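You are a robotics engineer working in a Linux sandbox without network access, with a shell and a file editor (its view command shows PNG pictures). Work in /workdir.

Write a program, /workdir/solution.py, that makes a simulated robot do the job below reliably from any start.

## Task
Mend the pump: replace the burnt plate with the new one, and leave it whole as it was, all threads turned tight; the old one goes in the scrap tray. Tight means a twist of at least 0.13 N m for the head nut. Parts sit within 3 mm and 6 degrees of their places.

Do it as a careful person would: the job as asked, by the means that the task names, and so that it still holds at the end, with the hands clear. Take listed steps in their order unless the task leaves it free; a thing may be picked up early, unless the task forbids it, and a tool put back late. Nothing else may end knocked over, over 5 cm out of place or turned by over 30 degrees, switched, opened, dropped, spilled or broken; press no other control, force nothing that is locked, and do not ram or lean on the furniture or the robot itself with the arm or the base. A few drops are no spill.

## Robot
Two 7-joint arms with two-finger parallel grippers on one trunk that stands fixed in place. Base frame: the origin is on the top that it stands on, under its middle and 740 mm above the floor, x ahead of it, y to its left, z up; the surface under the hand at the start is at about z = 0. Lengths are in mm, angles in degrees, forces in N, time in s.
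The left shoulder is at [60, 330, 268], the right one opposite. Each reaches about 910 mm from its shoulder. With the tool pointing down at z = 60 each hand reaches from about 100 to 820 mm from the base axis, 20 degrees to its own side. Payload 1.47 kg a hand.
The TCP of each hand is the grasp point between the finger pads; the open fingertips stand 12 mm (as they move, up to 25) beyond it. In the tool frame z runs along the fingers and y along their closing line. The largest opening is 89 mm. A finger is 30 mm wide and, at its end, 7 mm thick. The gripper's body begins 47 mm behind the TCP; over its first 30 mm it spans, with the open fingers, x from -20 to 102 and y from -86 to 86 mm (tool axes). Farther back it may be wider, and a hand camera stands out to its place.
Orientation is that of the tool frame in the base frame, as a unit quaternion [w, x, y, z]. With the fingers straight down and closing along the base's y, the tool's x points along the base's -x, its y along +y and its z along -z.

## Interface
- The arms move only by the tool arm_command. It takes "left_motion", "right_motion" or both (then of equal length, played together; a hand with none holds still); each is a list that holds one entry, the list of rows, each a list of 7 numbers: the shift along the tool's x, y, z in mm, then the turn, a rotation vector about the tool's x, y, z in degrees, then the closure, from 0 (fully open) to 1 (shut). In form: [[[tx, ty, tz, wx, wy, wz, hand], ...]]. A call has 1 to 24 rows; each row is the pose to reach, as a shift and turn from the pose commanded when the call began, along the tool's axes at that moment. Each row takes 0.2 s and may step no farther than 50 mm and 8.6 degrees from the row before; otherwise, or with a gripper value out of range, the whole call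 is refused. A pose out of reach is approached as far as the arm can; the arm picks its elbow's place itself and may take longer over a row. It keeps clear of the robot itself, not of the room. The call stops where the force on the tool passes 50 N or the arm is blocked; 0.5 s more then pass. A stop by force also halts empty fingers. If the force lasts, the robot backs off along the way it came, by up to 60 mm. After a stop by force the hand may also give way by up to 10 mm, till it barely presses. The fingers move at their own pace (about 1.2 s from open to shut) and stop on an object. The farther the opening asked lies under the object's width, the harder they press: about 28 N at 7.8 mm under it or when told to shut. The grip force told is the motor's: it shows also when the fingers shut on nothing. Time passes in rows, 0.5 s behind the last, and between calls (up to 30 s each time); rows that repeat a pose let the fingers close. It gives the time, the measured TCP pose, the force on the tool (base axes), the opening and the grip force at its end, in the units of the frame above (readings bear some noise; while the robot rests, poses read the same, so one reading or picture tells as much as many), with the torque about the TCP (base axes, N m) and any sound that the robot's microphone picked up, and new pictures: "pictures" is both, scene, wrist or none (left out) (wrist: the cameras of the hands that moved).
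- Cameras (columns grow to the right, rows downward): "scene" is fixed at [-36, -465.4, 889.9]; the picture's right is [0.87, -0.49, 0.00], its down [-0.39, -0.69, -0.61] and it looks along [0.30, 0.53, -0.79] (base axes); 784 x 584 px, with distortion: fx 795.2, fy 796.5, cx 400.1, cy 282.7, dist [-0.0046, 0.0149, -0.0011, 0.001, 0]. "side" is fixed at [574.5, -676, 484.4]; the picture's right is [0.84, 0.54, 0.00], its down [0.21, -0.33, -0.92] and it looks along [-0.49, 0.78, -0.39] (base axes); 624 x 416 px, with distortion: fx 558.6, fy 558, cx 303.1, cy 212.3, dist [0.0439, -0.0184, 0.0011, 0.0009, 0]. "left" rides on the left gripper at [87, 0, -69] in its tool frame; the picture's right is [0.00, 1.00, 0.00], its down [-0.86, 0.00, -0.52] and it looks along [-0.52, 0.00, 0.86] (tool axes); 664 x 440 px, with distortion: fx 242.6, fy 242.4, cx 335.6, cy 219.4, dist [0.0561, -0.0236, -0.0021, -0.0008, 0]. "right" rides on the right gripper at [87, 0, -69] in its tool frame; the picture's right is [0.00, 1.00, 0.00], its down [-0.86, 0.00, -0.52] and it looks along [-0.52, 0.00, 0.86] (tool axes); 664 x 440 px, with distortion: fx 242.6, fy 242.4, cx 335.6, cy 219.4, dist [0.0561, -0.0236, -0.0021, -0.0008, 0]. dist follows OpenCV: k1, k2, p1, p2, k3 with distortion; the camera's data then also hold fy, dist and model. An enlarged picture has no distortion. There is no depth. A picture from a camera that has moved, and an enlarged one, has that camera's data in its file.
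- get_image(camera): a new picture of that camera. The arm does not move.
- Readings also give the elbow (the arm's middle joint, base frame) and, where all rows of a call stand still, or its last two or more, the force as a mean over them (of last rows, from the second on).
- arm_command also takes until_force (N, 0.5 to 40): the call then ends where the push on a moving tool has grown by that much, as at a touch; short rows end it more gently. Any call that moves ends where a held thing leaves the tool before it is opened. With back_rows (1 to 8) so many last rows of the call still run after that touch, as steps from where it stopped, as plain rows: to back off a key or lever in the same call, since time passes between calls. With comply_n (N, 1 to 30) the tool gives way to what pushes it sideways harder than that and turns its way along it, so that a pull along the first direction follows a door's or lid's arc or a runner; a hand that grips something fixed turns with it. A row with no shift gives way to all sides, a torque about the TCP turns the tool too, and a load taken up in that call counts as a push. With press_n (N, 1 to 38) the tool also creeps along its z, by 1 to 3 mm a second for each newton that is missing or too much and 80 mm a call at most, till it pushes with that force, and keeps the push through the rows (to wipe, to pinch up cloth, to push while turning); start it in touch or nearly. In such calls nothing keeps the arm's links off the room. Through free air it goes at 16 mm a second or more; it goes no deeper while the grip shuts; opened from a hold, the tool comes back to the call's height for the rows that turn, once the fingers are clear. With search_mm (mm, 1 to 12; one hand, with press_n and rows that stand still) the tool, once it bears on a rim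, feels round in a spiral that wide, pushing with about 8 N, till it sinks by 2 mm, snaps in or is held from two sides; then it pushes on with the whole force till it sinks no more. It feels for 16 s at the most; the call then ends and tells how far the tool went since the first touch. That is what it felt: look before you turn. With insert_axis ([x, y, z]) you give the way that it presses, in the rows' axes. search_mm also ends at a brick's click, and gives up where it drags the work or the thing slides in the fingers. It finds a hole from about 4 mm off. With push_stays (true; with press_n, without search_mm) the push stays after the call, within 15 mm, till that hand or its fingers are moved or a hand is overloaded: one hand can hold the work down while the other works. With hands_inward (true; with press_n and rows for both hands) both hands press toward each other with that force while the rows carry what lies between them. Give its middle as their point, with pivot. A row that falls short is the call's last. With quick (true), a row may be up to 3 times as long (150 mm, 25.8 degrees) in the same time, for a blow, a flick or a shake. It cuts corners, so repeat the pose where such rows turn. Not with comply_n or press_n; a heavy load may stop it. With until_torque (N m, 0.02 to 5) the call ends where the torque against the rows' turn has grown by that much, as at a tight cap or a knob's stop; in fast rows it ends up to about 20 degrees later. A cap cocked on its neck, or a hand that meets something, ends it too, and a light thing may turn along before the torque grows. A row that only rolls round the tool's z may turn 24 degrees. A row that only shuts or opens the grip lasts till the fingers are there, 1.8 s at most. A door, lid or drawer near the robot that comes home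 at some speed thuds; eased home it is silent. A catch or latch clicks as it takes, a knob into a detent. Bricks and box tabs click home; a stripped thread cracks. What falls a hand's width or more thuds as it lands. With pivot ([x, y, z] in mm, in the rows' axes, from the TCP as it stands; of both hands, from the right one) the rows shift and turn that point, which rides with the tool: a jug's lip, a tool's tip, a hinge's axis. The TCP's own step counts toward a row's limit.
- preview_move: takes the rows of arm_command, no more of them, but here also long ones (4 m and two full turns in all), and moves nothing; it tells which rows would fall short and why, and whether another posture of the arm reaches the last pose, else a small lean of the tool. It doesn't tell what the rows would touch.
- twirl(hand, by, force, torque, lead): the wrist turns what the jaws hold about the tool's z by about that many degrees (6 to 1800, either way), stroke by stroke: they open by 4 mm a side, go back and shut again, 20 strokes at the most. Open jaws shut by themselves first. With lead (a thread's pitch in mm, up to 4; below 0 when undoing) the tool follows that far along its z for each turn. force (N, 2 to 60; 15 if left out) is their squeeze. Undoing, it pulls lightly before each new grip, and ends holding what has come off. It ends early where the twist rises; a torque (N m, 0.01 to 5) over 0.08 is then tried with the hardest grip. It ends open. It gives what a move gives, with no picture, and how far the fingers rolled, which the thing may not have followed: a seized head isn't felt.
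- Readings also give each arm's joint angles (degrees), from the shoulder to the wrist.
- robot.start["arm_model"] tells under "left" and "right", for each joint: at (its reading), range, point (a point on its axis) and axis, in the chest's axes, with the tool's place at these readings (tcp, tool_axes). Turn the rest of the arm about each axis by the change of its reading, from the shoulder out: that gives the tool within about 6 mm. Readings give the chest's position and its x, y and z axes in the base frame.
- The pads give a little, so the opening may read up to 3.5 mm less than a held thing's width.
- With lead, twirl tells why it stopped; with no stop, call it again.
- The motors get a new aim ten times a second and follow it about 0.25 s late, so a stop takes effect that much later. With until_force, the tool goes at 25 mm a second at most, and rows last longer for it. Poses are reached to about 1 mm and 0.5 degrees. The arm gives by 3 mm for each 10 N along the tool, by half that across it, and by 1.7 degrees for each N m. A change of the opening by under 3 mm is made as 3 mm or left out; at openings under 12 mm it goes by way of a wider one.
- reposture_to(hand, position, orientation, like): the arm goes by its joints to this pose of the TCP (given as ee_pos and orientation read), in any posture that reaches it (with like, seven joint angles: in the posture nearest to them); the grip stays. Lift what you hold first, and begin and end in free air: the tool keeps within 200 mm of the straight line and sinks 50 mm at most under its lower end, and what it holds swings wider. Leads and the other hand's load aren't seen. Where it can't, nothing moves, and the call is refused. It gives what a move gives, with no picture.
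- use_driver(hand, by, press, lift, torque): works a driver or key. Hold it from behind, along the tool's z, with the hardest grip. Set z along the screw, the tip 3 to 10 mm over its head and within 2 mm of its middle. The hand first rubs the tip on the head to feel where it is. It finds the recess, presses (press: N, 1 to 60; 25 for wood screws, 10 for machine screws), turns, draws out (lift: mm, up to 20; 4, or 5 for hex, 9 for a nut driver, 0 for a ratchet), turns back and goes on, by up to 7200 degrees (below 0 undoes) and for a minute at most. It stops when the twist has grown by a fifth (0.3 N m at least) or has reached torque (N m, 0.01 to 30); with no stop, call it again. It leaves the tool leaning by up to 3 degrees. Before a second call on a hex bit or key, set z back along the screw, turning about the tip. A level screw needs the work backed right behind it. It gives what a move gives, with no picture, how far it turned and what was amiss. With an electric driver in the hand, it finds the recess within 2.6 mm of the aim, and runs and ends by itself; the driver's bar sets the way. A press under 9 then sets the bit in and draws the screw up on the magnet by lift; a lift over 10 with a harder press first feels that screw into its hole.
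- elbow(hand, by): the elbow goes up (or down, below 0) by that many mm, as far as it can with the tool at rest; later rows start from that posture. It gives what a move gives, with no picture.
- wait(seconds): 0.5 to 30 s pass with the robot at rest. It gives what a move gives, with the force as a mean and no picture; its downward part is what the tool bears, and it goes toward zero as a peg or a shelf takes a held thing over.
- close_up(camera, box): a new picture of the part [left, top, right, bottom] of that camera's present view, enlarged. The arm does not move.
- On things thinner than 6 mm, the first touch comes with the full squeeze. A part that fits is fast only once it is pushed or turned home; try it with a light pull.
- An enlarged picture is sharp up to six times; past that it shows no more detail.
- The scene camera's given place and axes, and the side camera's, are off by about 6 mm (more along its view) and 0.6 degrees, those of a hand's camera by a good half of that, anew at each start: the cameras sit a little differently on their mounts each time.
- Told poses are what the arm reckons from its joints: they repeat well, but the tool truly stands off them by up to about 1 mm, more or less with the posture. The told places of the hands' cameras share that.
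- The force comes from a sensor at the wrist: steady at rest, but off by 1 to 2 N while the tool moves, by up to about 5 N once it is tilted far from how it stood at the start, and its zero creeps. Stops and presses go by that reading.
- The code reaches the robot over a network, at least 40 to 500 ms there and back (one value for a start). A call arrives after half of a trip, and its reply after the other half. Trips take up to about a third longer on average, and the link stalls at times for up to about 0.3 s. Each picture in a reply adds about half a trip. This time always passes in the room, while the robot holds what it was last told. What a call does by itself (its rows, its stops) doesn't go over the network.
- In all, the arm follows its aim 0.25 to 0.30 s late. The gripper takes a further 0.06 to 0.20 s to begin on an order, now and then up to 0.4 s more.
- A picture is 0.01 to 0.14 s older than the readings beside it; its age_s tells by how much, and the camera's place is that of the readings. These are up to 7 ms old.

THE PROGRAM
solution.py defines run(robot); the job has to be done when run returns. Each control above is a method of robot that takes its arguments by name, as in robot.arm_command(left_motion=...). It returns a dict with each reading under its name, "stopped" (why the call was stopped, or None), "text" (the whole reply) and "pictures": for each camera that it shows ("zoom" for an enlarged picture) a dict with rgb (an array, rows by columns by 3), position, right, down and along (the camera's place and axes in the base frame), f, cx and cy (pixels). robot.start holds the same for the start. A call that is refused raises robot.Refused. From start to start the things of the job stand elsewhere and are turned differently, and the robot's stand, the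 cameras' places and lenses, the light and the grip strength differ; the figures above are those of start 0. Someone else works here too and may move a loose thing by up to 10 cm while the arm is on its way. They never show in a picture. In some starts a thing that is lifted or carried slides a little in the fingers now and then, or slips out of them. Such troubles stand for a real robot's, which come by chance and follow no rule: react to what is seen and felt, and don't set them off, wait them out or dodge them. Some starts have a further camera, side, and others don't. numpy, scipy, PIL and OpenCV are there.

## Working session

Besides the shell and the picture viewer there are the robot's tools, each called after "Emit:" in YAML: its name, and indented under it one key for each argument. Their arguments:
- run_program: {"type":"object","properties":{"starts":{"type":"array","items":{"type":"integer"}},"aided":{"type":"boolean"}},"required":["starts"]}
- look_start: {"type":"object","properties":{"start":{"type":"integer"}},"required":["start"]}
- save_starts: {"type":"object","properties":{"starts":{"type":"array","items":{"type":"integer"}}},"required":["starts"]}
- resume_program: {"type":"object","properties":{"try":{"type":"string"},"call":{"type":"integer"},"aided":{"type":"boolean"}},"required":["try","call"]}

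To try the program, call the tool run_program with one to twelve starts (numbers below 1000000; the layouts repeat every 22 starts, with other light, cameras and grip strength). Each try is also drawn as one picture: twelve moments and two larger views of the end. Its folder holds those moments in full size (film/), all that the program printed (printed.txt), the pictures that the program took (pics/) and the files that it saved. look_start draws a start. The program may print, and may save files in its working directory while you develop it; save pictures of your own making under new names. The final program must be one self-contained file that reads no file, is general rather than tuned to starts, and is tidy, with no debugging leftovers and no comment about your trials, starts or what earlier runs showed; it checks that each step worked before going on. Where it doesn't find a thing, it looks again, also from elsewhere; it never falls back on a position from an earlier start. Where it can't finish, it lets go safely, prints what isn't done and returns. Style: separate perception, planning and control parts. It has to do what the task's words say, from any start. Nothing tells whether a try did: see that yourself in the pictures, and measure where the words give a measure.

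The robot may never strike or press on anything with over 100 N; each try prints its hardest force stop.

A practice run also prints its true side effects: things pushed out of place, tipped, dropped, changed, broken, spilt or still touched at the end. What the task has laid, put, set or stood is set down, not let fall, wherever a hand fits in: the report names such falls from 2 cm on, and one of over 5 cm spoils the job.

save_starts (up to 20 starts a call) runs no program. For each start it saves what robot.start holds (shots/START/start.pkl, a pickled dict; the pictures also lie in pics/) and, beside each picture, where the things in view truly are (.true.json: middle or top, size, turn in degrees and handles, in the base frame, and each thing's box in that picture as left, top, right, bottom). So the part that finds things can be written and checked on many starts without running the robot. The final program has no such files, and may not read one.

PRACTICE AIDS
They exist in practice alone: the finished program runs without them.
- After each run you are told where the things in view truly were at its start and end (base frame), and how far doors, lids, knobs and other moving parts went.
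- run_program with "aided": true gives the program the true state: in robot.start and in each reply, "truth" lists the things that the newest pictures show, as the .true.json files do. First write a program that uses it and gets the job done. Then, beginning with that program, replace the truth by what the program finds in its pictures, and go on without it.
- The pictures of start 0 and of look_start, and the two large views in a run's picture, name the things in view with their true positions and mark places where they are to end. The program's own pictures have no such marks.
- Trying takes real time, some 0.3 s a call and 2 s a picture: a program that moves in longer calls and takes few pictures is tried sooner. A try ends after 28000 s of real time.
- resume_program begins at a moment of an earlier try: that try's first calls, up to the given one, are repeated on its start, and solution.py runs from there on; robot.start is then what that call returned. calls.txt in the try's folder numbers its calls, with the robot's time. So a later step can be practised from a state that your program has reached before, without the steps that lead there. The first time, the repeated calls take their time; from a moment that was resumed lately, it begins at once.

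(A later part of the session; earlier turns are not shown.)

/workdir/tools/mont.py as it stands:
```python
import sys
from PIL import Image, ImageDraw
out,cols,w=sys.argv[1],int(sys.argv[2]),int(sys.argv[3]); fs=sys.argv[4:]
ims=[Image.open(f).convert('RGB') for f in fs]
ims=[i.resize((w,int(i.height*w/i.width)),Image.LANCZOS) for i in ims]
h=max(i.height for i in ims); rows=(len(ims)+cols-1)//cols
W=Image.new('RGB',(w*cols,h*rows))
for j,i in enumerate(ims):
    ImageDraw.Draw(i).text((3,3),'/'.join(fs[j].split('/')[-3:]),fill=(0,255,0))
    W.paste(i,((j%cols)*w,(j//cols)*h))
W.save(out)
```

Emit:
run_program:
  starts: [66,67,69,70,72,73,76,79,82,84,85,87]

```text
start 66: the program ran to its end; ended at 1416 s after 709 calls; force stops 0; side effects: none; picture: runs/030_start66/film.png
truly, at the start (base frame, mm): new plate middle [184.0, -221.0, 5.0], turned -135.0 degrees; finned cylinder head middle [200.0, -70.0, 106.0], turned -90.0 degrees; red air shroud middle [200.0, -70.0, 133.0], turned -90.0 degrees; head nut middle [167.0, -23.0, 133.0], turned -90.0 degrees; head nut middle [233.0, -23.0, 133.0], turned -90.0 degrees; head nut middle [167.0, -117.0, 133.0], turned -90.0 degrees; head nut middle [233.0, -117.0, 133.0], turned -90.0 degrees; burnt plate middle [200.0, -70.0, 85.0], turned -90.0 degrees; scrap top [213.0, 283.0, 4.0], turned -104.0 degrees; pump leaflet middle [468.0, 98.0, 133.0], turned -78.0 degrees; scrap tray middle [213.0, 283.0, 11.0], turned -104.0 degrees
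truly, at the end (base frame, mm): new plate middle [200.0, -69.0, 85.0], turned -90.0 degrees; finned cylinder head middle [201.0, -70.0, 106.0], turned -90.0 degrees; red air shroud middle [200.0, -69.0, 133.0], turned -90.0 degrees; head nut middle [167.0, -23.0, 133.0], turned 35.0 degrees; head nut middle [233.0, -23.0, 133.0], turned 24.0 degrees; head nut middle [167.0, -117.0, 133.0], turned 28.0 degrees; head nut middle [233.0, -117.0, 133.0], turned 18.0 degrees; burnt plate middle [224.0, 269.0, 9.0], turned -102.0 degrees; scrap top [213.0, 283.0, 4.0], turned -104.0 degrees
truly, parts that move: small parts box lid turns from 0 (shut) to 150 (open) degrees: -0 at the start, -0 to -0 on the way, -0 at the end
The first nut is tight at 0.24 N m.
The second nut is tight at 0.20 N m.
The third nut is tight at 0.20 N m.
The fourth nut is tight at 0.20 N m.
The pump is mended, and the burnt plate is in the scrap tray.

start 67: the program ran to its end; ended at 1607 s after 796 calls; force stops 0; side effects: none; picture: runs/030_start67/film.png
truly, at the start (base frame, mm): new plate middle [104.0, -653.0, 5.0], turned -36.0 degrees; finned cylinder head middle [200.0, -470.0, 106.0], turned -90.0 degrees; red air shroud middle [200.0, -470.0, 133.0], turned -90.0 degrees; head nut middle [167.0, -423.0, 133.0], turned -90.0 degrees; head nut middle [233.0, -423.0, 133.0], turned -90.0 degrees; head nut middle [167.0, -517.0, 133.0], turned -90.0 degrees; head nut middle [233.0, -517.0, 133.0], turned -90.0 degrees; burnt plate middle [200.0, -470.0, 85.0], turned -90.0 degrees; scrap top [170.0, -162.0, 4.0], turned -80.0 degrees; red-handled valve middle [265.0, 39.0, 38.0], turned -90.0 degrees; push-in coupler middle [272.0, 93.0, 40.0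], turned -90.0 degrees; push-in gauge middle [217.0, 39.0, 32.0], turned -90.0 degrees; push-in coupler middle [272.0, 147.0, 40.0], turned -90.0 degrees; white flow valve middle [211.0, 93.0, 35.0], turned -90.0 degrees; red-handled valve middle [265.0, 201.0, 38.0], turned -90.0 degrees; bronze silencer middle [162.0, 39.0, 36.0], turned -90.0 degrees
truly, at the end (base frame, mm): new plate middle [200.0, -471.0, 85.0], turned -90.0 degrees; finned cylinder head middle [201.0, -470.0, 106.0], turned -90.0 degrees; red air shroud middle [201.0, -470.0, 133.0], turned -90.0 degrees; head nut middle [167.0, -423.0, 133.0], turned 26.0 degrees; head nut middle [233.0, -423.0, 133.0], turned -6.0 degrees; head nut middle [167.0, -517.0, 133.0], turned 24.0 degrees; head nut middle [233.0, -517.0, 133.0], turned 38.0 degrees; burnt plate middle [172.0, -158.0, 9.0], turned 102.0 degrees; scrap top [170.0, -162.0, 4.0], turned -80.0 degrees
The first nut is tight at 0.23 N m.
The second nut is tight at 0.22 N m.
While bringing the third nut to its seat: the third nut has slipped out.
Looking for the third nut.
The third nut is tight at 0.21 N m.
While bringing the fourth nut to its seat: it has slid in the fingers.
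The fourth nut is tight at 0.21 N m.
The pump is mended, and the burnt plate is in the scrap tray.

start 69: the program ran to its end; ended at 1694 s after 789 calls; force stops 0; side effects: none; picture: runs/030_start69/film.png
truly, at the start (base frame, mm): new plate middle [264.0, -390.0, 5.0], turned -151.0 degrees; finned cylinder head middle [250.0, -220.0, 106.0], turned -90.0 degrees; red air shroud middle [250.0, -220.0, 133.0], turned -90.0 degrees; head nut middle [217.0, -173.0, 133.0], turned -90.0 degrees; head nut middle [283.0, -173.0, 133.0], turned -90.0 degrees; head nut middle [217.0, -267.0, 133.0], turned -90.0 degrees; head nut middle [283.0, -267.0, 133.0], turned -90.0 degrees; burnt plate middle [250.0, -220.0, 85.0], turned -90.0 degrees; scrap top [138.0, 45.0, 4.0], turned -85.0 degrees; pump leaflet middle [525.0, -23.0, 133.0], turned -71.0 degrees; scrap tray middle [138.0, 45.0, 11.0], turned -85.0 degrees; red-handled valve middle [315.0, 289.0, 38.0], turned -90.0 degrees; push-in gauge middle [267.0, 289.0, 32.0], turned -90.0 degrees
truly, at the end (base frame, mm): new plate middle [251.0, -220.0, 85.0], turned -90.0 degrees; finned cylinder head middle [250.0, -221.0, 106.0], turned -90.0 degrees; red air shroud middle [251.0, -220.0, 133.0], turned -90.0 degrees; head nut middle [217.0, -173.0, 133.0], turned 9.0 degrees; head nut middle [283.0, -173.0, 133.0], turned -2.0 degrees; head nut middle [217.0, -267.0, 133.0], turned -73.0 degrees; head nut middle [283.0, -267.0, 133.0], turned 41.0 degrees; burnt plate middle [148.0, 58.0, 9.0], turned -84.0 degrees; scrap top [138.0, 45.0, 4.0], turned -85.0 degrees
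While bringing the shroud to its seat: the jaws did not close on it.
Looking for the shroud.
The first nut is tight at 0.22 N m.
The second nut is tight at 0.24 N m.
The third nut is tight at 0.25 N m.
The fourth nut is tight at 0.22 N m.
The pump is mended, and the burnt plate is in the scrap tray.

start 70: the program ran to its end; ended at 1656 s after 750 calls; force stops 0; side effects: none; picture: runs/030_start70/film.png
truly, at the start (base frame, mm): new plate middle [173.0, -682.0, 5.0], turned -101.0 degrees; finned cylinder head middle [200.0, -470.0, 106.0], turned -90.0 degrees; red air shroud middle [200.0, -470.0, 133.0], turned -90.0 degrees; head nut middle [167.0, -423.0, 133.0], turned -90.0 degrees; head nut middle [233.0, -423.0, 133.0], turned -90.0 degrees; head nut middle [167.0, -517.0, 133.0], turned -90.0 degrees; head nut middle [233.0, -517.0, 133.0], turned -90.0 degrees; burnt plate middle [200.0, -470.0, 85.0], turned -90.0 degrees; scrap top [169.0, -179.0, 4.0], turned -93.0 degrees; red-handled valve middle [265.0, 39.0, 38.0], turned -90.0 degrees; push-in coupler middle [272.0, 93.0, 40.0], turned -90.0 degrees; push-in gauge middle [217.0, 39.0, 32.0], turned -90.0 degrees; white flow valve middle [211.0, 93.0, 35.0], turned -90.0 degrees
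truly, at the end (base frame, mm): new plate middle [200.0, -471.0, 85.0], turned -90.0 degrees; finned cylinder head middle [201.0, -471.0, 106.0], turned -90.0 degrees; red air shroud middle [200.0, -471.0, 133.0], turned -90.0 degrees; head nut middle [167.0, -423.0, 133.0], turned -77.0 degrees; head nut middle [233.0, -423.0, 133.0], turned -7.0 degrees; head nut middle [167.0, -517.0, 133.0], turned 22.0 degrees; head nut middle [233.0, -517.0, 133.0], turned 57.0 degrees; burnt plate middle [172.0, -176.0, 9.0], turned 84.0 degrees; scrap top [169.0, -179.0, 4.0], turned -93.0 degrees
The first nut is tight at 0.20 N m.
The second nut is tight at 0.21 N m.
The third nut is tight at 0.20 N m.
The fourth nut is tight at 0.23 N m.
The pump is mended, and the burnt plate is in the scrap tray.

start 72: the program ran to its end; ended at 1396 s after 724 calls; force stops 0; side effects: none; picture: runs/030_start72/film.png
truly, at the start (base frame, mm): new plate middle [101.0, -196.0, 5.0], turned 127.0 degrees; finned cylinder head middle [200.0, -70.0, 106.0], turned -90.0 degrees; red air shroud middle [200.0, -70.0, 133.0], turned -90.0 degrees; head nut middle [167.0, -23.0, 133.0], turned -90.0 degrees; head nut middle [233.0, -23.0, 133.0], turned -90.0 degrees; head nut middle [167.0, -117.0, 133.0], turned -90.0 degrees; head nut middle [233.0, -117.0, 133.0], turned -90.0 degrees; burnt plate middle [200.0, -70.0, 85.0], turned -90.0 degrees; scrap top [83.0, 155.0, 4.0], turned -101.0 degrees; pump leaflet middle [573.0, -24.0, 133.0], turned -91.0 degrees; scrap tray middle [83.0, 155.0, 11.0], turned -101.0 degrees
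truly, at the end (base frame, mm): new plate middle [200.0, -69.0, 85.0], turned -90.0 degrees; finned cylinder head middle [200.0, -71.0, 106.0], turned -90.0 degrees; red air shroud middle [200.0, -70.0, 133.0], turned -90.0 degrees; head nut middle [167.0, -23.0, 133.0], turned 34.0 degrees; head nut middle [233.0, -23.0, 133.0], turned 23.0 degrees; head nut middle [167.0, -117.0, 133.0], turned 27.0 degrees; head nut middle [233.0, -117.0, 133.0], turned 18.0 degrees; burnt plate middle [90.0, 146.0, 9.0], turned -102.0 degrees; scrap top [83.0, 155.0, 4.0], turned -101.0 degrees
truly, parts that move: small parts box lid turns from 0 (shut) to 150 (open) degrees: -0 at the start, -0 to -0 on the way, -0 at the end
While bringing the cylinder head to its seat: the hand met something on its way down.
Looking for the cylinder head.
The first nut is tight at 0.20 N m.
The second nut is tight at 0.23 N m.
The third nut is tight at 0.22 N m.
The fourth nut is tight at 0.20 N m.
The pump is mended, and the burnt plate is in the scrap tray.

start 73: the program ran to its end; ended at 1619 s after 775 calls; force stops 0; side effects: none; picture: runs/030_start73/film.png
truly, at the start (base frame, mm): new plate middle [320.0, -645.0, 5.0], turned 104.0 degrees; finned cylinder head middle [200.0, -470.0, 106.0], turned -90.0 degrees; red air shroud middle [200.0, -470.0, 133.0], turned -90.0 degrees; head nut middle [167.0, -423.0, 133.0], turned -90.0 degrees; head nut middle [233.0, -423.0, 133.0], turned -90.0 degrees; head nut middle [167.0, -517.0, 133.0], turned -90.0 degrees; head nut middle [233.0, -517.0, 133.0], turned -90.0 degrees; burnt plate middle [200.0, -470.0, 85.0], turned -90.0 degrees; scrap top [182.0, -203.0, 4.0], turned -89.0 degrees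; red-handled valve middle [266.0, 39.0, 38.0], turned -90.0 degrees; push-in gauge middle [217.0, 39.0, 32.0], turned -90.0 degrees; push-in coupler middle [272.0, 93.0, 40.0], turned -90.0 degrees; bronze silencer middle [162.0, 39.0, 36.0], turned -90.0 degrees; white flow valve middle [211.0, 93.0, 35.0], turned -90.0 degrees; push-in coupler middle [272.0, 147.0, 40.0], turned -90.0 degrees; pump leaflet middle [520.0, -257.0, 133.0], turned -106.0 degrees
truly, at the end (base frame, mm): new plate middle [200.0, -471.0, 85.0], turned 90.0 degrees; finned cylinder head middle [199.0, -471.0, 106.0], turned -90.0 degrees; red air shroud middle [199.0, -471.0, 133.0], turned -90.0 degrees; head nut middle [167.0, -423.0, 133.0], turned -76.0 degrees; head nut middle [233.0, -423.0, 133.0], turned -8.0 degrees; head nut middle [167.0, -517.0, 133.0], turned 25.0 degrees; head nut middle [233.0, -517.0, 133.0], turned 2.0 degrees; burnt plate middle [182.0, -206.0, 9.0], turned 91.0 degrees; scrap top [182.0, -203.0, 4.0], turned -89.0 degrees
The first nut is tight at 0.23 N m.
The second nut is tight at 0.21 N m.
The third nut is tight at 0.21 N m.
While bringing the fourth nut to its seat: the jaws did not close on it.
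Looking for the fourth nut.
The fourth nut is tight at 0.20 N m.
The pump is mended, and the burnt plate is in the scrap tray.

start 76: the program ran to its end; ended at 1752 s after 835 calls; force stops 2, the hardest at 60 N; side effects: none; picture: runs/030_start76/film.png
truly, at the start (base frame, mm): new plate middle [197.0, -367.0, 5.0], turned 64.0 degrees; finned cylinder head middle [250.0, -220.0, 106.0], turned -90.0 degrees; red air shroud middle [250.0, -220.0, 133.0], turned -90.0 degrees; head nut middle [217.0, -173.0, 133.0], turned -90.0 degrees; head nut middle [283.0, -173.0, 133.0], turned -90.0 degrees; head nut middle [217.0, -267.0, 133.0], turned -90.0 degrees; head nut middle [283.0, -267.0, 133.0], turned -90.0 degrees; burnt plate middle [250.0, -220.0, 85.0], turned -90.0 degrees; scrap top [228.0, 115.0, 4.0], turned -113.0 degrees; pump leaflet middle [546.0, -66.0, 133.0], turned -103.0 degrees; scrap tray middle [228.0, 115.0, 11.0], turned -113.0 degrees
truly, at the end (base frame, mm): new plate middle [251.0, -220.0, 85.0], turned 90.0 degrees; finned cylinder head middle [250.0, -220.0, 106.0], turned -90.0 degrees; red air shroud middle [250.0, -221.0, 133.0], turned -90.0 degrees; head nut middle [217.0, -173.0, 133.0], turned -53.0 degrees; head nut middle [283.0, -173.0, 133.0], turned -23.0 degrees; head nut middle [217.0, -267.0, 133.0], turned -15.0 degrees; head nut middle [283.0, -267.0, 133.0], turned -139.0 degrees; burnt plate middle [231.0, 111.0, 9.0], turned -114.0 degrees; scrap top [228.0, 115.0, 4.0], turned -113.0 degrees
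While getting the new plate within reach: it did not slide as planned.
While bringing the first nut aside: the first nut has slipped out.
Looking for the first nut.
Looking for the first nut.
While bringing the second nut aside: the second nut has slipped out.
Looking for the second nut.
While bringing the second nut aside: it did not come to rest at the right height.
Looking for the second nut.
While bringing the cylinder head aside: the arm was stopped on its way.
The first nut is tight at 0.21 N m.
The second nut is tight at 0.25 N m.
The third nut is tight at 0.20 N m.
The fourth nut is tight at 0.22 N m.
The pump is mended, and the burnt plate is in the scrap tray.

start 79: the program ran to its end; ended at 1517 s after 748 calls; force stops 0; side effects: none; picture: runs/030_start79/film.png
truly, at the start (base frame, mm): new plate middle [368.0, -191.0, 5.0], turned -58.0 degrees; finned cylinder head middle [250.0, -220.0, 106.0], turned -90.0 degrees; red air shroud middle [250.0, -220.0, 133.0], turned -90.0 degrees; head nut middle [217.0, -173.0, 133.0], turned -90.0 degrees; head nut middle [283.0, -173.0, 133.0], turned -90.0 degrees; head nut middle [217.0, -267.0, 133.0], turned -90.0 degrees; head nut middle [283.0, -267.0, 133.0], turned -90.0 degrees; burnt plate middle [250.0, -220.0, 85.0], turned -90.0 degrees; scrap top [167.0, 55.0, 4.0], turned -106.0 degrees; pump leaflet middle [573.0, -77.0, 133.0], turned -88.0 degrees
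truly, at the end (base frame, mm): new plate middle [251.0, -220.0, 85.0], turned 90.0 degrees; finned cylinder head middle [250.0, -219.0, 106.0], turned -90.0 degrees; red air shroud middle [250.0, -220.0, 133.0], turned -90.0 degrees; head nut middle [217.0, -173.0, 133.0], turned 9.0 degrees; head nut middle [283.0, -173.0, 133.0], turned -2.0 degrees; head nut middle [217.0, -267.0, 133.0], turned -33.0 degrees; head nut middle [283.0, -267.0, 133.0], turned -20.0 degrees; burnt plate middle [168.0, 55.0, 9.0], turned -102.0 degrees; scrap top [167.0, 55.0, 4.0], turned -106.0 degrees
While bringing the second nut aside: the second nut has slipped out.
Looking for the second nut.
While bringing the cylinder head to its seat: the cylinder head has slipped out.
Looking for the cylinder head.
The first nut is tight at 0.21 N m.
The second nut is tight at 0.25 N m.
The third nut is tight at 0.21 N m.
The fourth nut is tight at 0.21 N m.
The pump is mended, and the burnt plate is in the scrap tray.

start 82: the program ran to its end; ended at 1518 s after 757 calls; force stops 0; side effects: none; picture: runs/030_start82/film.png
truly, at the start (base frame, mm): new plate middle [372.0, -429.0, 5.0], turned 137.0 degrees; finned cylinder head middle [250.0, -220.0, 106.0], turned -90.0 degrees; red air shroud middle [250.0, -220.0, 133.0], turned -90.0 degrees; head nut middle [217.0, -173.0, 133.0], turned -90.0 degrees; head nut middle [283.0, -173.0, 133.0], turned -90.0 degrees; head nut middle [217.0, -267.0, 133.0], turned -90.0 degrees; head nut middle [283.0, -267.0, 133.0], turned -90.0 degrees; burnt plate middle [250.0, -220.0, 85.0], turned -90.0 degrees; scrap top [130.0, 142.0, 4.0], turned -97.0 degrees; pump leaflet middle [590.0, -157.0, 133.0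], turned -87.0 degrees
truly, at the end (base frame, mm): new plate middle [250.0, -220.0, 85.0], turned -90.0 degrees; finned cylinder head middle [250.0, -220.0, 106.0], turned -90.0 degrees; red air shroud middle [250.0, -220.0, 133.0], turned -90.0 degrees; head nut middle [217.0, -173.0, 133.0], turned 69.0 degrees; head nut middle [283.0, -173.0, 133.0], turned -19.0 degrees; head nut middle [217.0, -267.0, 133.0], turned -35.0 degrees; head nut middle [283.0, -267.0, 133.0], turned 40.0 degrees; burnt plate middle [127.0, 145.0, 9.0], turned -96.0 degrees; scrap top [130.0, 142.0, 4.0], turned -97.0 degrees
While bringing the first nut to its seat: the first nut has slipped out.
Looking for the first nut.
The first nut is tight at 0.26 N m.
The second nut is tight at 0.20 N m.
The third nut is tight at 0.22 N m.
The fourth nut is tight at 0.23 N m.
The pump is mended, and the burnt plate is in the scrap tray.

start 84: the program ran to its end; ended at 1360 s after 709 calls; force stops 0; side effects: none; picture: runs/030_start84/film.png
truly, at the start (base frame, mm): new plate middle [113.0, -213.0, 5.0], turned -176.0 degrees; finned cylinder head middle [200.0, -70.0, 106.0], turned -90.0 degrees; red air shroud middle [200.0, -70.0, 133.0], turned -90.0 degrees; head nut middle [167.0, -23.0, 133.0], turned -90.0 degrees; head nut middle [233.0, -23.0, 133.0], turned -90.0 degrees; head nut middle [167.0, -117.0, 133.0], turned -90.0 degrees; head nut middle [233.0, -117.0, 133.0], turned -90.0 degrees; burnt plate middle [200.0, -70.0, 85.0], turned -90.0 degrees; scrap top [258.0, 245.0, 4.0], turned -116.0 degrees; pump leaflet middle [571.0, -38.0, 133.0], turned -89.0 degrees; scrap tray middle [258.0, 245.0, 11.0], turned -116.0 degrees
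truly, at the end (base frame, mm): new plate middle [200.0, -71.0, 85.0], turned -90.0 degrees; finned cylinder head middle [200.0, -71.0, 106.0], turned -91.0 degrees; red air shroud middle [201.0, -71.0, 133.0], turned -90.0 degrees; head nut middle [167.0, -23.0, 133.0], turned 97.0 degrees; head nut middle [233.0, -23.0, 133.0], turned 81.0 degrees; head nut middle [167.0, -117.0, 133.0], turned 27.0 degrees; head nut middle [233.0, -117.0, 133.0], turned 16.0 degrees; burnt plate middle [257.0, 242.0, 9.0], turned -114.0 degrees; scrap top [258.0, 245.0, 4.0], turned -116.0 degrees
truly, parts that move: small parts box lid turns from 0 (shut) to 150 (open) degrees: -0 at the start, -0 to -0 on the way, -0 at the end
The first nut is tight at 0.21 N m.
The second nut is tight at 0.18 N m.
The third nut is tight at 0.23 N m.
The fourth nut is tight at 0.21 N m.
The pump is mended, and the burnt plate is in the scrap tray.

start 85: the program ran to its end; ended at 3651 s after 1940 calls; force stops 0; side effects: none; picture: runs/030_start85/film.png
truly, at the start (base frame, mm): new plate middle [272.0, -396.0, 5.0], turned 25.0 degrees; finned cylinder head middle [250.0, -220.0, 106.0], turned -90.0 degrees; red air shroud middle [250.0, -220.0, 133.0], turned -90.0 degrees; head nut middle [217.0, -173.0, 133.0], turned -90.0 degrees; head nut middle [283.0, -173.0, 133.0], turned -90.0 degrees; head nut middle [217.0, -267.0, 133.0], turned -90.0 degrees; head nut middle [283.0, -267.0, 133.0], turned -90.0 degrees; burnt plate middle [250.0, -220.0, 85.0], turned -90.0 degrees; pump leaflet middle [524.0, -110.0, 133.0], turned -90.0 degrees; scrap tray middle [173.0, 144.0, 11.0], turned -127.0 degrees; red-handled valve middle [316.0, 289.0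, 38.0], turned -90.0 degrees; push-in gauge middle [267.0, 289.0, 32.0], turned -90.0 degrees
truly, at the end (base frame, mm): new plate middle [272.0, -396.0, 5.0], turned 25.0 degrees; finned cylinder head middle [421.0, -147.0, 16.0], turned -90.0 degrees; red air shroud middle [160.0, -70.0, 11.0], turned -150.0 degrees; head nut middle [324.0, -55.0, 8.0], turned -90.0 degrees; head nut middle [339.0, 5.0, 8.0], turned -91.0 degrees; head nut middle [354.0, -100.0, 8.0], turned -31.0 degrees; head nut middle [384.0, -369.0, 8.0], turned -91.0 degrees; burnt plate middle [250.0, -220.0, 85.0], turned -90.0 degrees; scrap top [173.0, 144.0, 4.0], turned -127.0 degrees
While bringing the cylinder head aside: it did not come to rest at the right height.
While bringing the cylinder head aside: it did not come to rest at the right height.
While bringing the cylinder head aside: it did not come to rest at the right height.
While bringing the cylinder head aside: it did not come to rest at the right height.
While bringing the cylinder head aside: it did not come to rest at the right height.
While bringing the cylinder head aside: the cylinder head has slipped out.
Looking for the cylinder head.
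While bringing the cylinder head aside: the cylinder head is not to be found.
Looking for the cylinder head.
While bringing the cylinder head aside: the cylinder head is not to be found.
Looking for the cylinder head.
While bringing the cylinder head aside: the cylinder head is not to be found.
Looking for the cylinder head.
While bringing the cylinder head aside: the cylinder head is not to be found.
Looking for the cylinder head.
While bringing the cylinder head aside: the cylinder head is not to be found.
Looking for the cylinder head.
While bringing the cylinder head aside: the cylinder head is not to be found.
Looking for the cylinder head.
While bringing the cylinder head aside: the cylinder head is not to be found.
Looking for the cylinder head.
While bringing the cylinder head aside: the cylinder head is not to be found.
Looking for the cylinder head.
While bringing the cylinder head aside: the cylinder head is not to be found.
Looking for the cylinder head.
While bringing the cylinder head aside: the cylinder head is not to be found.
Looking for the cylinder head.
While bringing the cylinder head aside: the cylinder head is not to be found.
Looking for the cylinder head.
While bringing the cylinder head aside: the cylinder head is not to be found.
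Looking for the cylinder head.
While bringing the cylinder head aside: the cylinder head is not to be found.
Looking for the cylinder head.
While bringing the cylinder head aside: the cylinder head is not to be found.
Not done. Gave up while bringing the cylinder head aside: it did not work after several tries.

start 87: the program ran to its end; ended at 1593 s after 648 calls; force stops 0; side effects: none; picture: runs/030_start87/film.png
truly, at the start (base frame, mm): new plate middle [79.0, -189.0, 5.0], turned 48.0 degrees; finned cylinder head middle [200.0, -220.0, 106.0], turned -90.0 degrees; red air shroud middle [200.0, -220.0, 133.0], turned -90.0 degrees; head nut middle [167.0, -173.0, 133.0], turned -90.0 degrees; head nut middle [233.0, -173.0, 133.0], turned -90.0 degrees; head nut middle [167.0, -267.0, 133.0], turned -90.0 degrees; head nut middle [233.0, -267.0, 133.0], turned -90.0 degrees; burnt plate middle [200.0, -220.0, 85.0], turned -90.0 degrees; scrap top [251.0, 125.0, 4.0], turned -70.0 degrees; pump leaflet middle [528.0, -222.0, 133.0], turned -81.0 degrees; scrap tray middle [251.0, 125.0, 11.0], turned -70.0 degrees
truly, at the end (base frame, mm): new plate middle [79.0, -189.0, 5.0], turned 48.0 degrees; finned cylinder head middle [200.0, -220.0, 106.0], turned -90.0 degrees; red air shroud middle [200.0, -220.0, 133.0], turned -90.0 degrees; head nut middle [167.0, -173.0, 133.0], turned -90.0 degrees; head nut middle [233.0, -173.0, 133.0], turned -90.0 degrees; head nut middle [167.0, -267.0, 133.0], turned -90.0 degrees; head nut middle [233.0, -267.0, 133.0], turned -90.0 degrees; burnt plate middle [200.0, -220.0, 85.0], turned -90.0 degrees; scrap top [251.0, 125.0, 4.0], turned -70.0 degrees
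While finding the things: the new plate is not to be seen.
While finding the things: the new plate is not to be seen.
While finding the things: the new plate is not to be seen.
While finding the things: the new plate is not to be seen.
While finding the things: the new plate is not to be seen.
While finding the things: the new plate is not to be seen.
While finding the things: the new plate is not to be seen.
While finding the things: the new plate is not to be seen.
While finding the things: the new plate is not to be seen.
While finding the things: the new plate is not to be seen.
While finding the things: the new plate is not to be seen.
While finding the things: the new plate is not to be seen.
While finding the things: the new plate is not to be seen.
While finding the things: the new plate is not to be seen.
While finding the things: the new plate is not to be seen.
While finding the things: the new plate is not to be seen.
While finding the things: the new plate is not to be seen.
While finding the things: the new plate is not to be seen.
While finding the things: the new plate is not to be seen.
While finding the things: the new plate is not to be seen.
Not done. Gave up while finding the things: it did not work after several tries.
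```

```bash
cd /workdir; grep -a "search" runs/030_start87/log.txt | head -8; for s in 66 67 69 70 72 73 76 79 82 84 85; do echo $s $(grep -a "# search" runs/030_start$s/log.txt | head -3 | awk '{print $NF}'); done; for d in runs/027_start*; do echo $d $(grep -a "# search" $d/log.txt | head -3 | awk '{print $NF}'); done; ls runs/030_start87/pics | head -20
```

```text
  # search PUMP [ 199. -228.    0.   90.    0.] 0.25
  # search NEW_PLATE [  70. -183.    0.   48.    0.] 0.06
  # search PUMP [ 199. -225.    0.   90.    0.] 0.29
  # search NEW_PLATE [  70. -189.    0.   54.    0.] 0.05
  # search PUMP [ 199. -225.    0.   90.    0.] 0.22
  # search NEW_PLATE [178. 801.   0. 102.   0.] 0.04
  # search PUMP [ 199. -225.    0.   90.    0.] 0.23
  # search NEW_PLATE [178. 801.   0. 102.   0.] 0.04
66 0.54 0.57 0.82
67 0.43 0.27 0.79
69 0.52 0.73 0.8
70 0.51 0.72 0.83
72 0.37 0.27 0.66
73 0.53 0.75 0.76
76 0.43 0.46 0.8
79 0.59 0.74 0.75
82 0.6 0.78 0.78
84 0.34 0.28 0.85
85 0.48 0.64 0.77
runs/027_start44 0.3 0.36 0.71
runs/027_start45 0.36 0.25 0.62
runs/027_start48 0.58 0.69 0.75
runs/027_start50 0.29 0.17 0.7
runs/027_start51 0.62 0.79 0.75
runs/027_start54 0.45 0.27 0.83
runs/027_start57 0.51 0.72 0.79
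runs/027_start60 0.29 0.56 0.61
runs/027_start62 0.33 0.16 0.72
runs/027_start63 0.34 0.64 0.57
runs/027_start64 0.38 0.62 0.82
runs/027_start65 0.35 0.15 0.81
000_left.json
000_left.png
000_right.json
000_right.png
000_scene.json
000_scene.png
000_side.json
000_side.png
006_left.json
006_left.png
010_left.json
010_left.png
014_left.json
014_left.png
027_right.json
027_right.png
031_right.json
031_right.png
035_right.json
035_right.png
```

```bash
cd /workdir; n=$(grep -an ">> carry cylinder head aside" runs/030_start85/log.txt | head -1 | cut -d: -f1); tail -n +$n runs/030_start85/log.txt | head -42 | sed -e 's/ J \[.*ez [0-9]*//' -e 's/ T \[[^]]*\]//' | grep -av "preview\|elb" | cut -c1-230
```

```text
>> carry cylinder head aside
>> grasp cylinder head
<< grasp 0.4 ('right', array([  0.  ,   0.  ,  28.94,   0.  , 180.  ]))
350 arm r t763 17 [  4.6 175.4 -87.8   0.   -0.2 -60.1   0.2]  p [249.9, -219.2, 226.4] hd 89.8 F [0.4, -0.2, 0.0] w 72.5 
  # 352 rest HEAD exp [ 249.66 -219.67   90.     90.11    0.  ] diff [ 0.2   0.04 -0.09  0.1  -0.01 -0.06] [0.87] 
354 arm r t766 1 [-0.3 -0.1  0.  -0.2  0.4 -0.1  0.2]  p [249.8, -219.2, 226.2] hd 89.9 F [0.0, -0.4, 0.0] w 72.5 
355 arm r t771 11 [ -0.4   0.  107.3  -0.1  -0.1  -0.1   0.2] {'until_force': 8.0} p [250.2, -219.7, 118.5] hd 90.3 F [0.4, 0.0, 0.0] w 72.5 
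356 arm r t773 1 [0.  0.  0.  0.  0.  0.  0.5]  p [250.0, -219.9, 118.6] hd 90.4 F [-0.9, -0.7, 1.0] w 52.2 
357 arm r t778 11 [   0.2   -0.5 -107.9    0.     0.     0.     0.5] {'until_force': 18.0} p [248.9, -219.6, 227.1] hd 90.4 F [0.5, -0.3, -4.2] w 52.2 
  # 359 held HEAD exp [ 248.88 -219.76  197.86   90.32    0.26] diff [ 0.37 -0.48 -0.38  0.08  0.2  -0.1 ] [0.75, 0.47, 0.42] 
>> set_down cylinder head
361 arm r t788 24 [-204.2  -44.8   47.    -0.4    0.3  125.1    0.5]  p [205.6, -423.8, 178.8] hd -34.8 F [0.3, -0.5, -4.2] w 52.2 
362 arm r t790 10 [ -3.8 100.7  41.4  -0.5   0.1  55.1   0.5]  p [145.6, -500.1, 136.0] hd -89.8 F [2.4, 12.0, -1.1] w 52.2 
  # 364 held HEAD exp [ 145.12 -500.49  106.78  -89.77    0.37] diff [-0.34  0.25  0.18  0.13 -0.42 -0.08] [0.81, 0.78, 0.41] 
366 arm r t795 1 [ 4.5  0.6 -0.  -0.2 -0.1  0.2  0.5]  p [144.8, -502.3, 134.7] hd -89.6 F [4.0, 19.8, -1.9] w 52.2 
367 arm r t798 10 [ 4.  -0.3 98.5 -0.1  0.7  0.2  0.5] {'until_force': 8.0} p [144.5, -510.3, 93.9] hd -90.0 F [0.5, 0.2, -4.3] w 52.2 ["stopped in row 6 (right hand): the force on the tool changed by as much as was asked; the com
368 arm r t799 2 [  0.5   0.1 -40.8  -0.    0.    0.    0.5]  p [145.1, -510.1, 134.5] hd -89.8 F [0.7, 0.0, -4.4] w 52.2 
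!! SETBACK in set_down it did not come to rest at the right height
!! SETBACK in carry it did not come to rest at the right height
>> carry cylinder head aside
  # 369 held HEAD exp [ 144.83 -510.42  105.37  -90.01    0.79] diff None [0.33, 0.27, 0.34] 
>> set_down cylinder head
371 arm r t807 24 [ -79.2 -299.9   -3.4   -0.3   -0.9   60.     0.5]  p [445.4, -432.2, 136.1] hd -150.1 F [-0.1, -0.3, -4.3] w 52.2 
  # 373 held HEAD exp [ 445.06 -432.02  106.97 -150.27    0.31] diff None [0.24, 0.27, 0.28] 
375 arm r t811 1 [-0.7  2.1 -0.  -0.2 -0.2 -0.3  0.5]  p [444.2, -430.2, 135.8] hd -150.1 F [0.5, -0.2, -4.2] w 52.2 
376 arm r t815 8 [-0.1 -0.5 79.7  0.1  0.1 -0.3  0.5] {'until_force': 8.0} p [444.8, -429.7, 56.5] hd -149.7 F [0.4, -0.2, -4.1] w 52.2 
377 arm r t816 23 [ 0.3 -0.4 34.4  0.1 -0.   0.1  0.5] {'until_force': 4.0} p [445.3, -430.1, 54.9] hd -149.6 F [-0.4, -0.3, -3.3] w 52.2 ["stopped in row 3 (right hand): the force on the tool changed by as much as was asked; the 
378 arm r t818 3 [ -0.3   0.4 -80.9  -0.    0.   -0.    0.5]  p [445.2, -430.2, 135.8] hd -149.6 F [0.6, 0.0, -4.5] w 52.2 
!! SETBACK in set_down it did not come to rest at the right height
!! SETBACK in carry it did not come to rest at the right height
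>> carry cylinder head aside
  # 379 held HEAD exp [ 445.07 -429.83  106.67 -149.79    0.09] diff None [0.23, 0.27, 0.29] 
```

```bash
cd /workdir; python3 tools/mont.py /tmp/m.png 3 520 runs/030_start87/pics/000_scene.png runs/030_start87/pics/006_left.png runs/030_start87/pics/027_right.png runs/030_start87/pics/031_right.png runs/030_start87/pics/035_right.png runs/030_start87/pics/000_right.png; n=$(grep -an ">> carry cylinder head aside" runs/030_start85/log.txt | head -1 | cut -d: -f1); tail -n +$n runs/030_start85/log.txt | head -24 | grep -a "^36[0-8]" | sed -e 's/.* p \[/p [/' | cut -c1-200; ls runs/030_start85/film; ls runs/030_start85/*.png | head -5
```

```text
360 preview every row is in reach
p [205.6, -423.8, 178.8] hd -34.8 F [0.3, -0.5, -4.2] T [0.07, 0.06, -0.01] w 52.2 J [-22,-70,-10,171,-10,79,12] ez 417 
p [145.6, -500.1, 136.0] hd -89.8 F [2.4, 12.0, -1.1] T [0.25, 0.0, 0.08] w 52.2 J [-50,-62,-16,175,-15,66,38] ez 452 
p [145.6, -500.2, 136.1] hd -89.7 F [2.9, 12.5, -1.1] T [0.22, 0.04, 0.09] w 52.2 J [-52,-61,-13,175,-13,66,36] ez 454 
365 preview every row is in reach
p [144.8, -502.3, 134.7] hd -89.6 F [4.0, 19.8, -1.9] T [0.29, -0.09, 0.14] w 52.2 J [-57,-58,-8,175,-7,65,32] ez 465 
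p [144.5, -510.3, 93.9] hd -90.0 F [0.5, 0.2, -4.3] T [-0.03, 0.07, -0.01] w 52.2 J [-58,-52,-9,180,-10,52,32] ez 490 ["stopped in row 6 (right hand): the force on the tool changed by as much as was a
p [145.1, -510.1, 134.5] hd -89.8 F [0.7, 0.0, -4.4] T [-0.04, 0.1, -0.01] w 52.2 J [-58,-58,-8,175,-8,62,32] ez 468 
00_0s.png
01_84s.png
02_188s.png
03_366s.png
04_701s.png
05_967s.png
06_1195s.png
07_1635s.png
08_2235s.png
09_2751s.png
10_3216s.png
11_3651s.png
runs/030_start85/film.png
runs/030_start85/v1003_rest.png
runs/030_start85/v1010_rest.png
runs/030_start85/v1017_rest.png
runs/030_start85/v1024_rest.png
```

View /tmp/m.png

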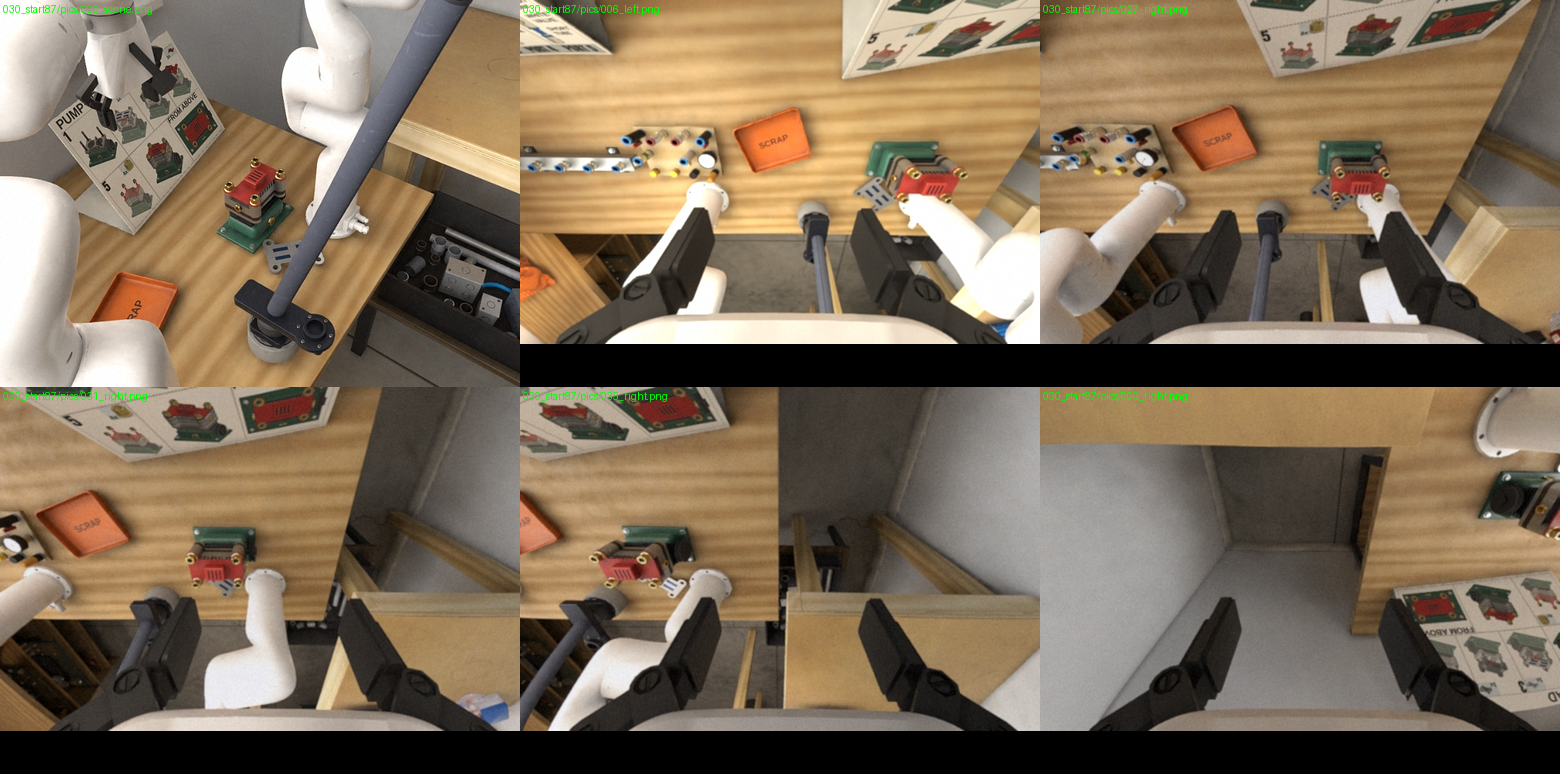

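```bash
cd /workdir; ls runs/030_start85/pics | sed -n 9,24p | grep png | tr '\n' ' '; python3 tools/mont.py /tmp/m.png 3 520 runs/030_start85/pics/000_scene.png $(ls runs/030_start85/pics/0[23]*_right.png | head -3 | tail -2) runs/030_start85/v369_held.png runs/030_start85/film/05_967s.png runs/030_start85/film/11_3651s.png
```

```text
006_left.png 010_left.png 014_left.png 027_right.png 031_right.png 035_right.png 047_zoom.png 048_right.png 
```

View /tmp/m.png

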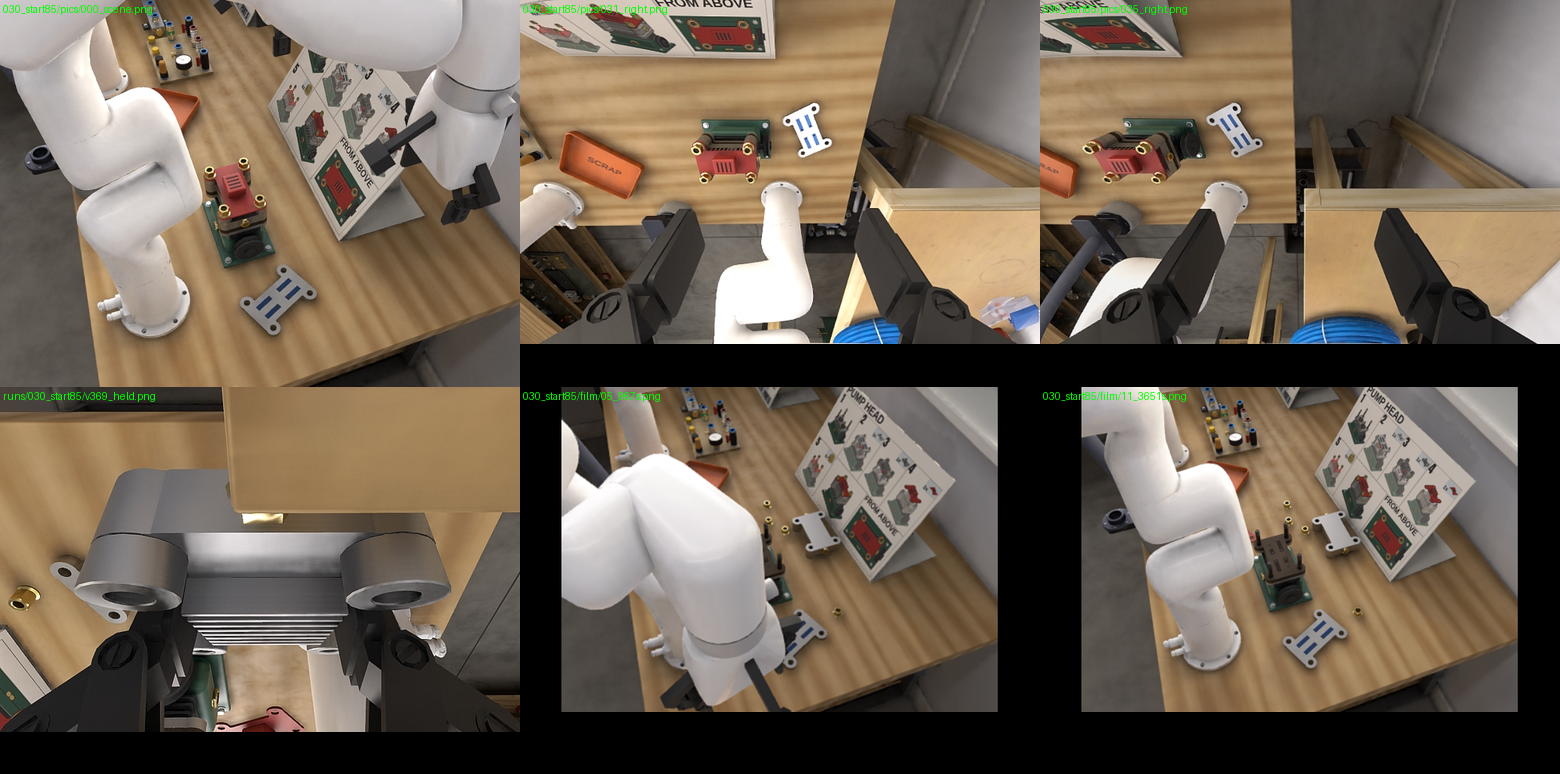

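```bash
cd /workdir; grep -a -B3 "force on the tool passed\|force limit\|50 N" runs/030_start76/log.txt | sed -e 's/ T \[[^]]*\]//' | cut -c1-250 | head -12; grep -a -B8 "SETBACK in carry the arm was stopped" runs/030_start76/log.txt | sed -e 's/ T \[[^]]*\]//' | cut -c1-250 | tail -7; cat runs/030_start85/pics/031_right.json | head -c 700; echo; grep -l clutter_heights dev/t*.py; for l in $(seq 0 21); do for d in runs/030_* runs/027_* runs/025_* runs/02[0-4]_* runs/01[5-9]_*; do s=${d##*start}; if [ $((s%22)) = $l ] && [ -f $d/pics/035_right.png ]; then echo -n "$l:${d#runs/} "; break; fi; done; done
```

```text
  # 408 held HEAD exp [ 250.4  -220.    197.96   90.16    0.  ] diff [-0.16 -0.31 -0.03 -0.01 -0.12  0.03] [0.85, 0.84, 0.63] 
>> set_down cylinder head
409 preview every row is in reach
410 arm r t806 20 [-314.4 -106.    90.3    0.1   -0.1   60.2    0.5]  p [150.8, -509.2, 135.5] hd 31.2 F [-0.2, 1.2, -4.0] w 52.1 J [-18,-70,-47,169,-42,80,-58] ez 403 ['stopped in row 20 (right hand): the force on the tool passed its limit at 60 N (
--
681 preview every row is in reach
682 arm r t1361 1 [-0.3 -0.6  0.  -0.4  0.  -0.1  0.9]  p [284.3, -173.3, 218.1] hd 155.0 F [0.0, 0.2, -0.5] w 16.7 J [40,-41,-4,153,-3,67,-117] ez 525 
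683 arm r t1364 5 [-0.  -0.8 49.3  0.5  0.1 -0.1  0.9] {'until_force': 8.0} p [284.3, -174.3, 169.2] hd 155.5 F [-0.1, 0.0, -0.2] w 16.7 J [40,-37,-5,159,-4,58,-118] ez 533 
684 arm r t1365 7 [ 0.2  0.4 10.4  0.3 -0.   0.4  0.9] {'until_force': 4.0} p [284.1, -172.8, 165.9] hd 155.5 F [-0.2, -0.1, -0.5] w 16.7 J [40,-37,-5,160,-4,57,-118] ez 534 ['stopped in row 4 (right hand): the force on the tool passed its limit at 5
407 elb r t800 0   p [250.4, -220.0, 226.9] hd 90.2 F [0.1, -0.2, -4.2] w 52.1 J [38,-55,-6,158,-5,76,-54] ez 480 
  # 408 held HEAD exp [ 250.4  -220.    197.96   90.16    0.  ] diff [-0.16 -0.31 -0.03 -0.01 -0.12  0.03] [0.85, 0.84, 0.63] 
>> set_down cylinder head
409 preview every row is in reach
410 arm r t806 20 [-314.4 -106.    90.3    0.1   -0.1   60.2    0.5]  p [150.8, -509.2, 135.5] hd 31.2 F [-0.2, 1.2, -4.0] w 52.1 J [-18,-70,-47,169,-42,80,-58] ez 403 ['stopped in row 20 (right hand): the force on the tool passed its limit at 60 N (
!! SETBACK in set_down the arm was stopped on its way
!! SETBACK in carry the arm was stopped on its way
{"position": [437.4, -330.5, 469.1], "right": [-0.0016, -1.0, 0.0001], "down": [-0.8558, 0.0014, 0.5172], "along": [-0.5172, 0.0008, -0.8558], "f": 242.6, "cx": 335.6, "cy": 219.4, "fy": 242.4, "dist": [0.0561, -0.0236, -0.0021, -0.0008, 0], "model": "radial", "age_s": 0.017}
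dev/t9.py
2:025_start24 3:030_start69 4:030_start70 6:025_start28 7:027_start51 10:027_start54 14:025_start36 19:030_start85 20:027_start64 21:030_start87 
```

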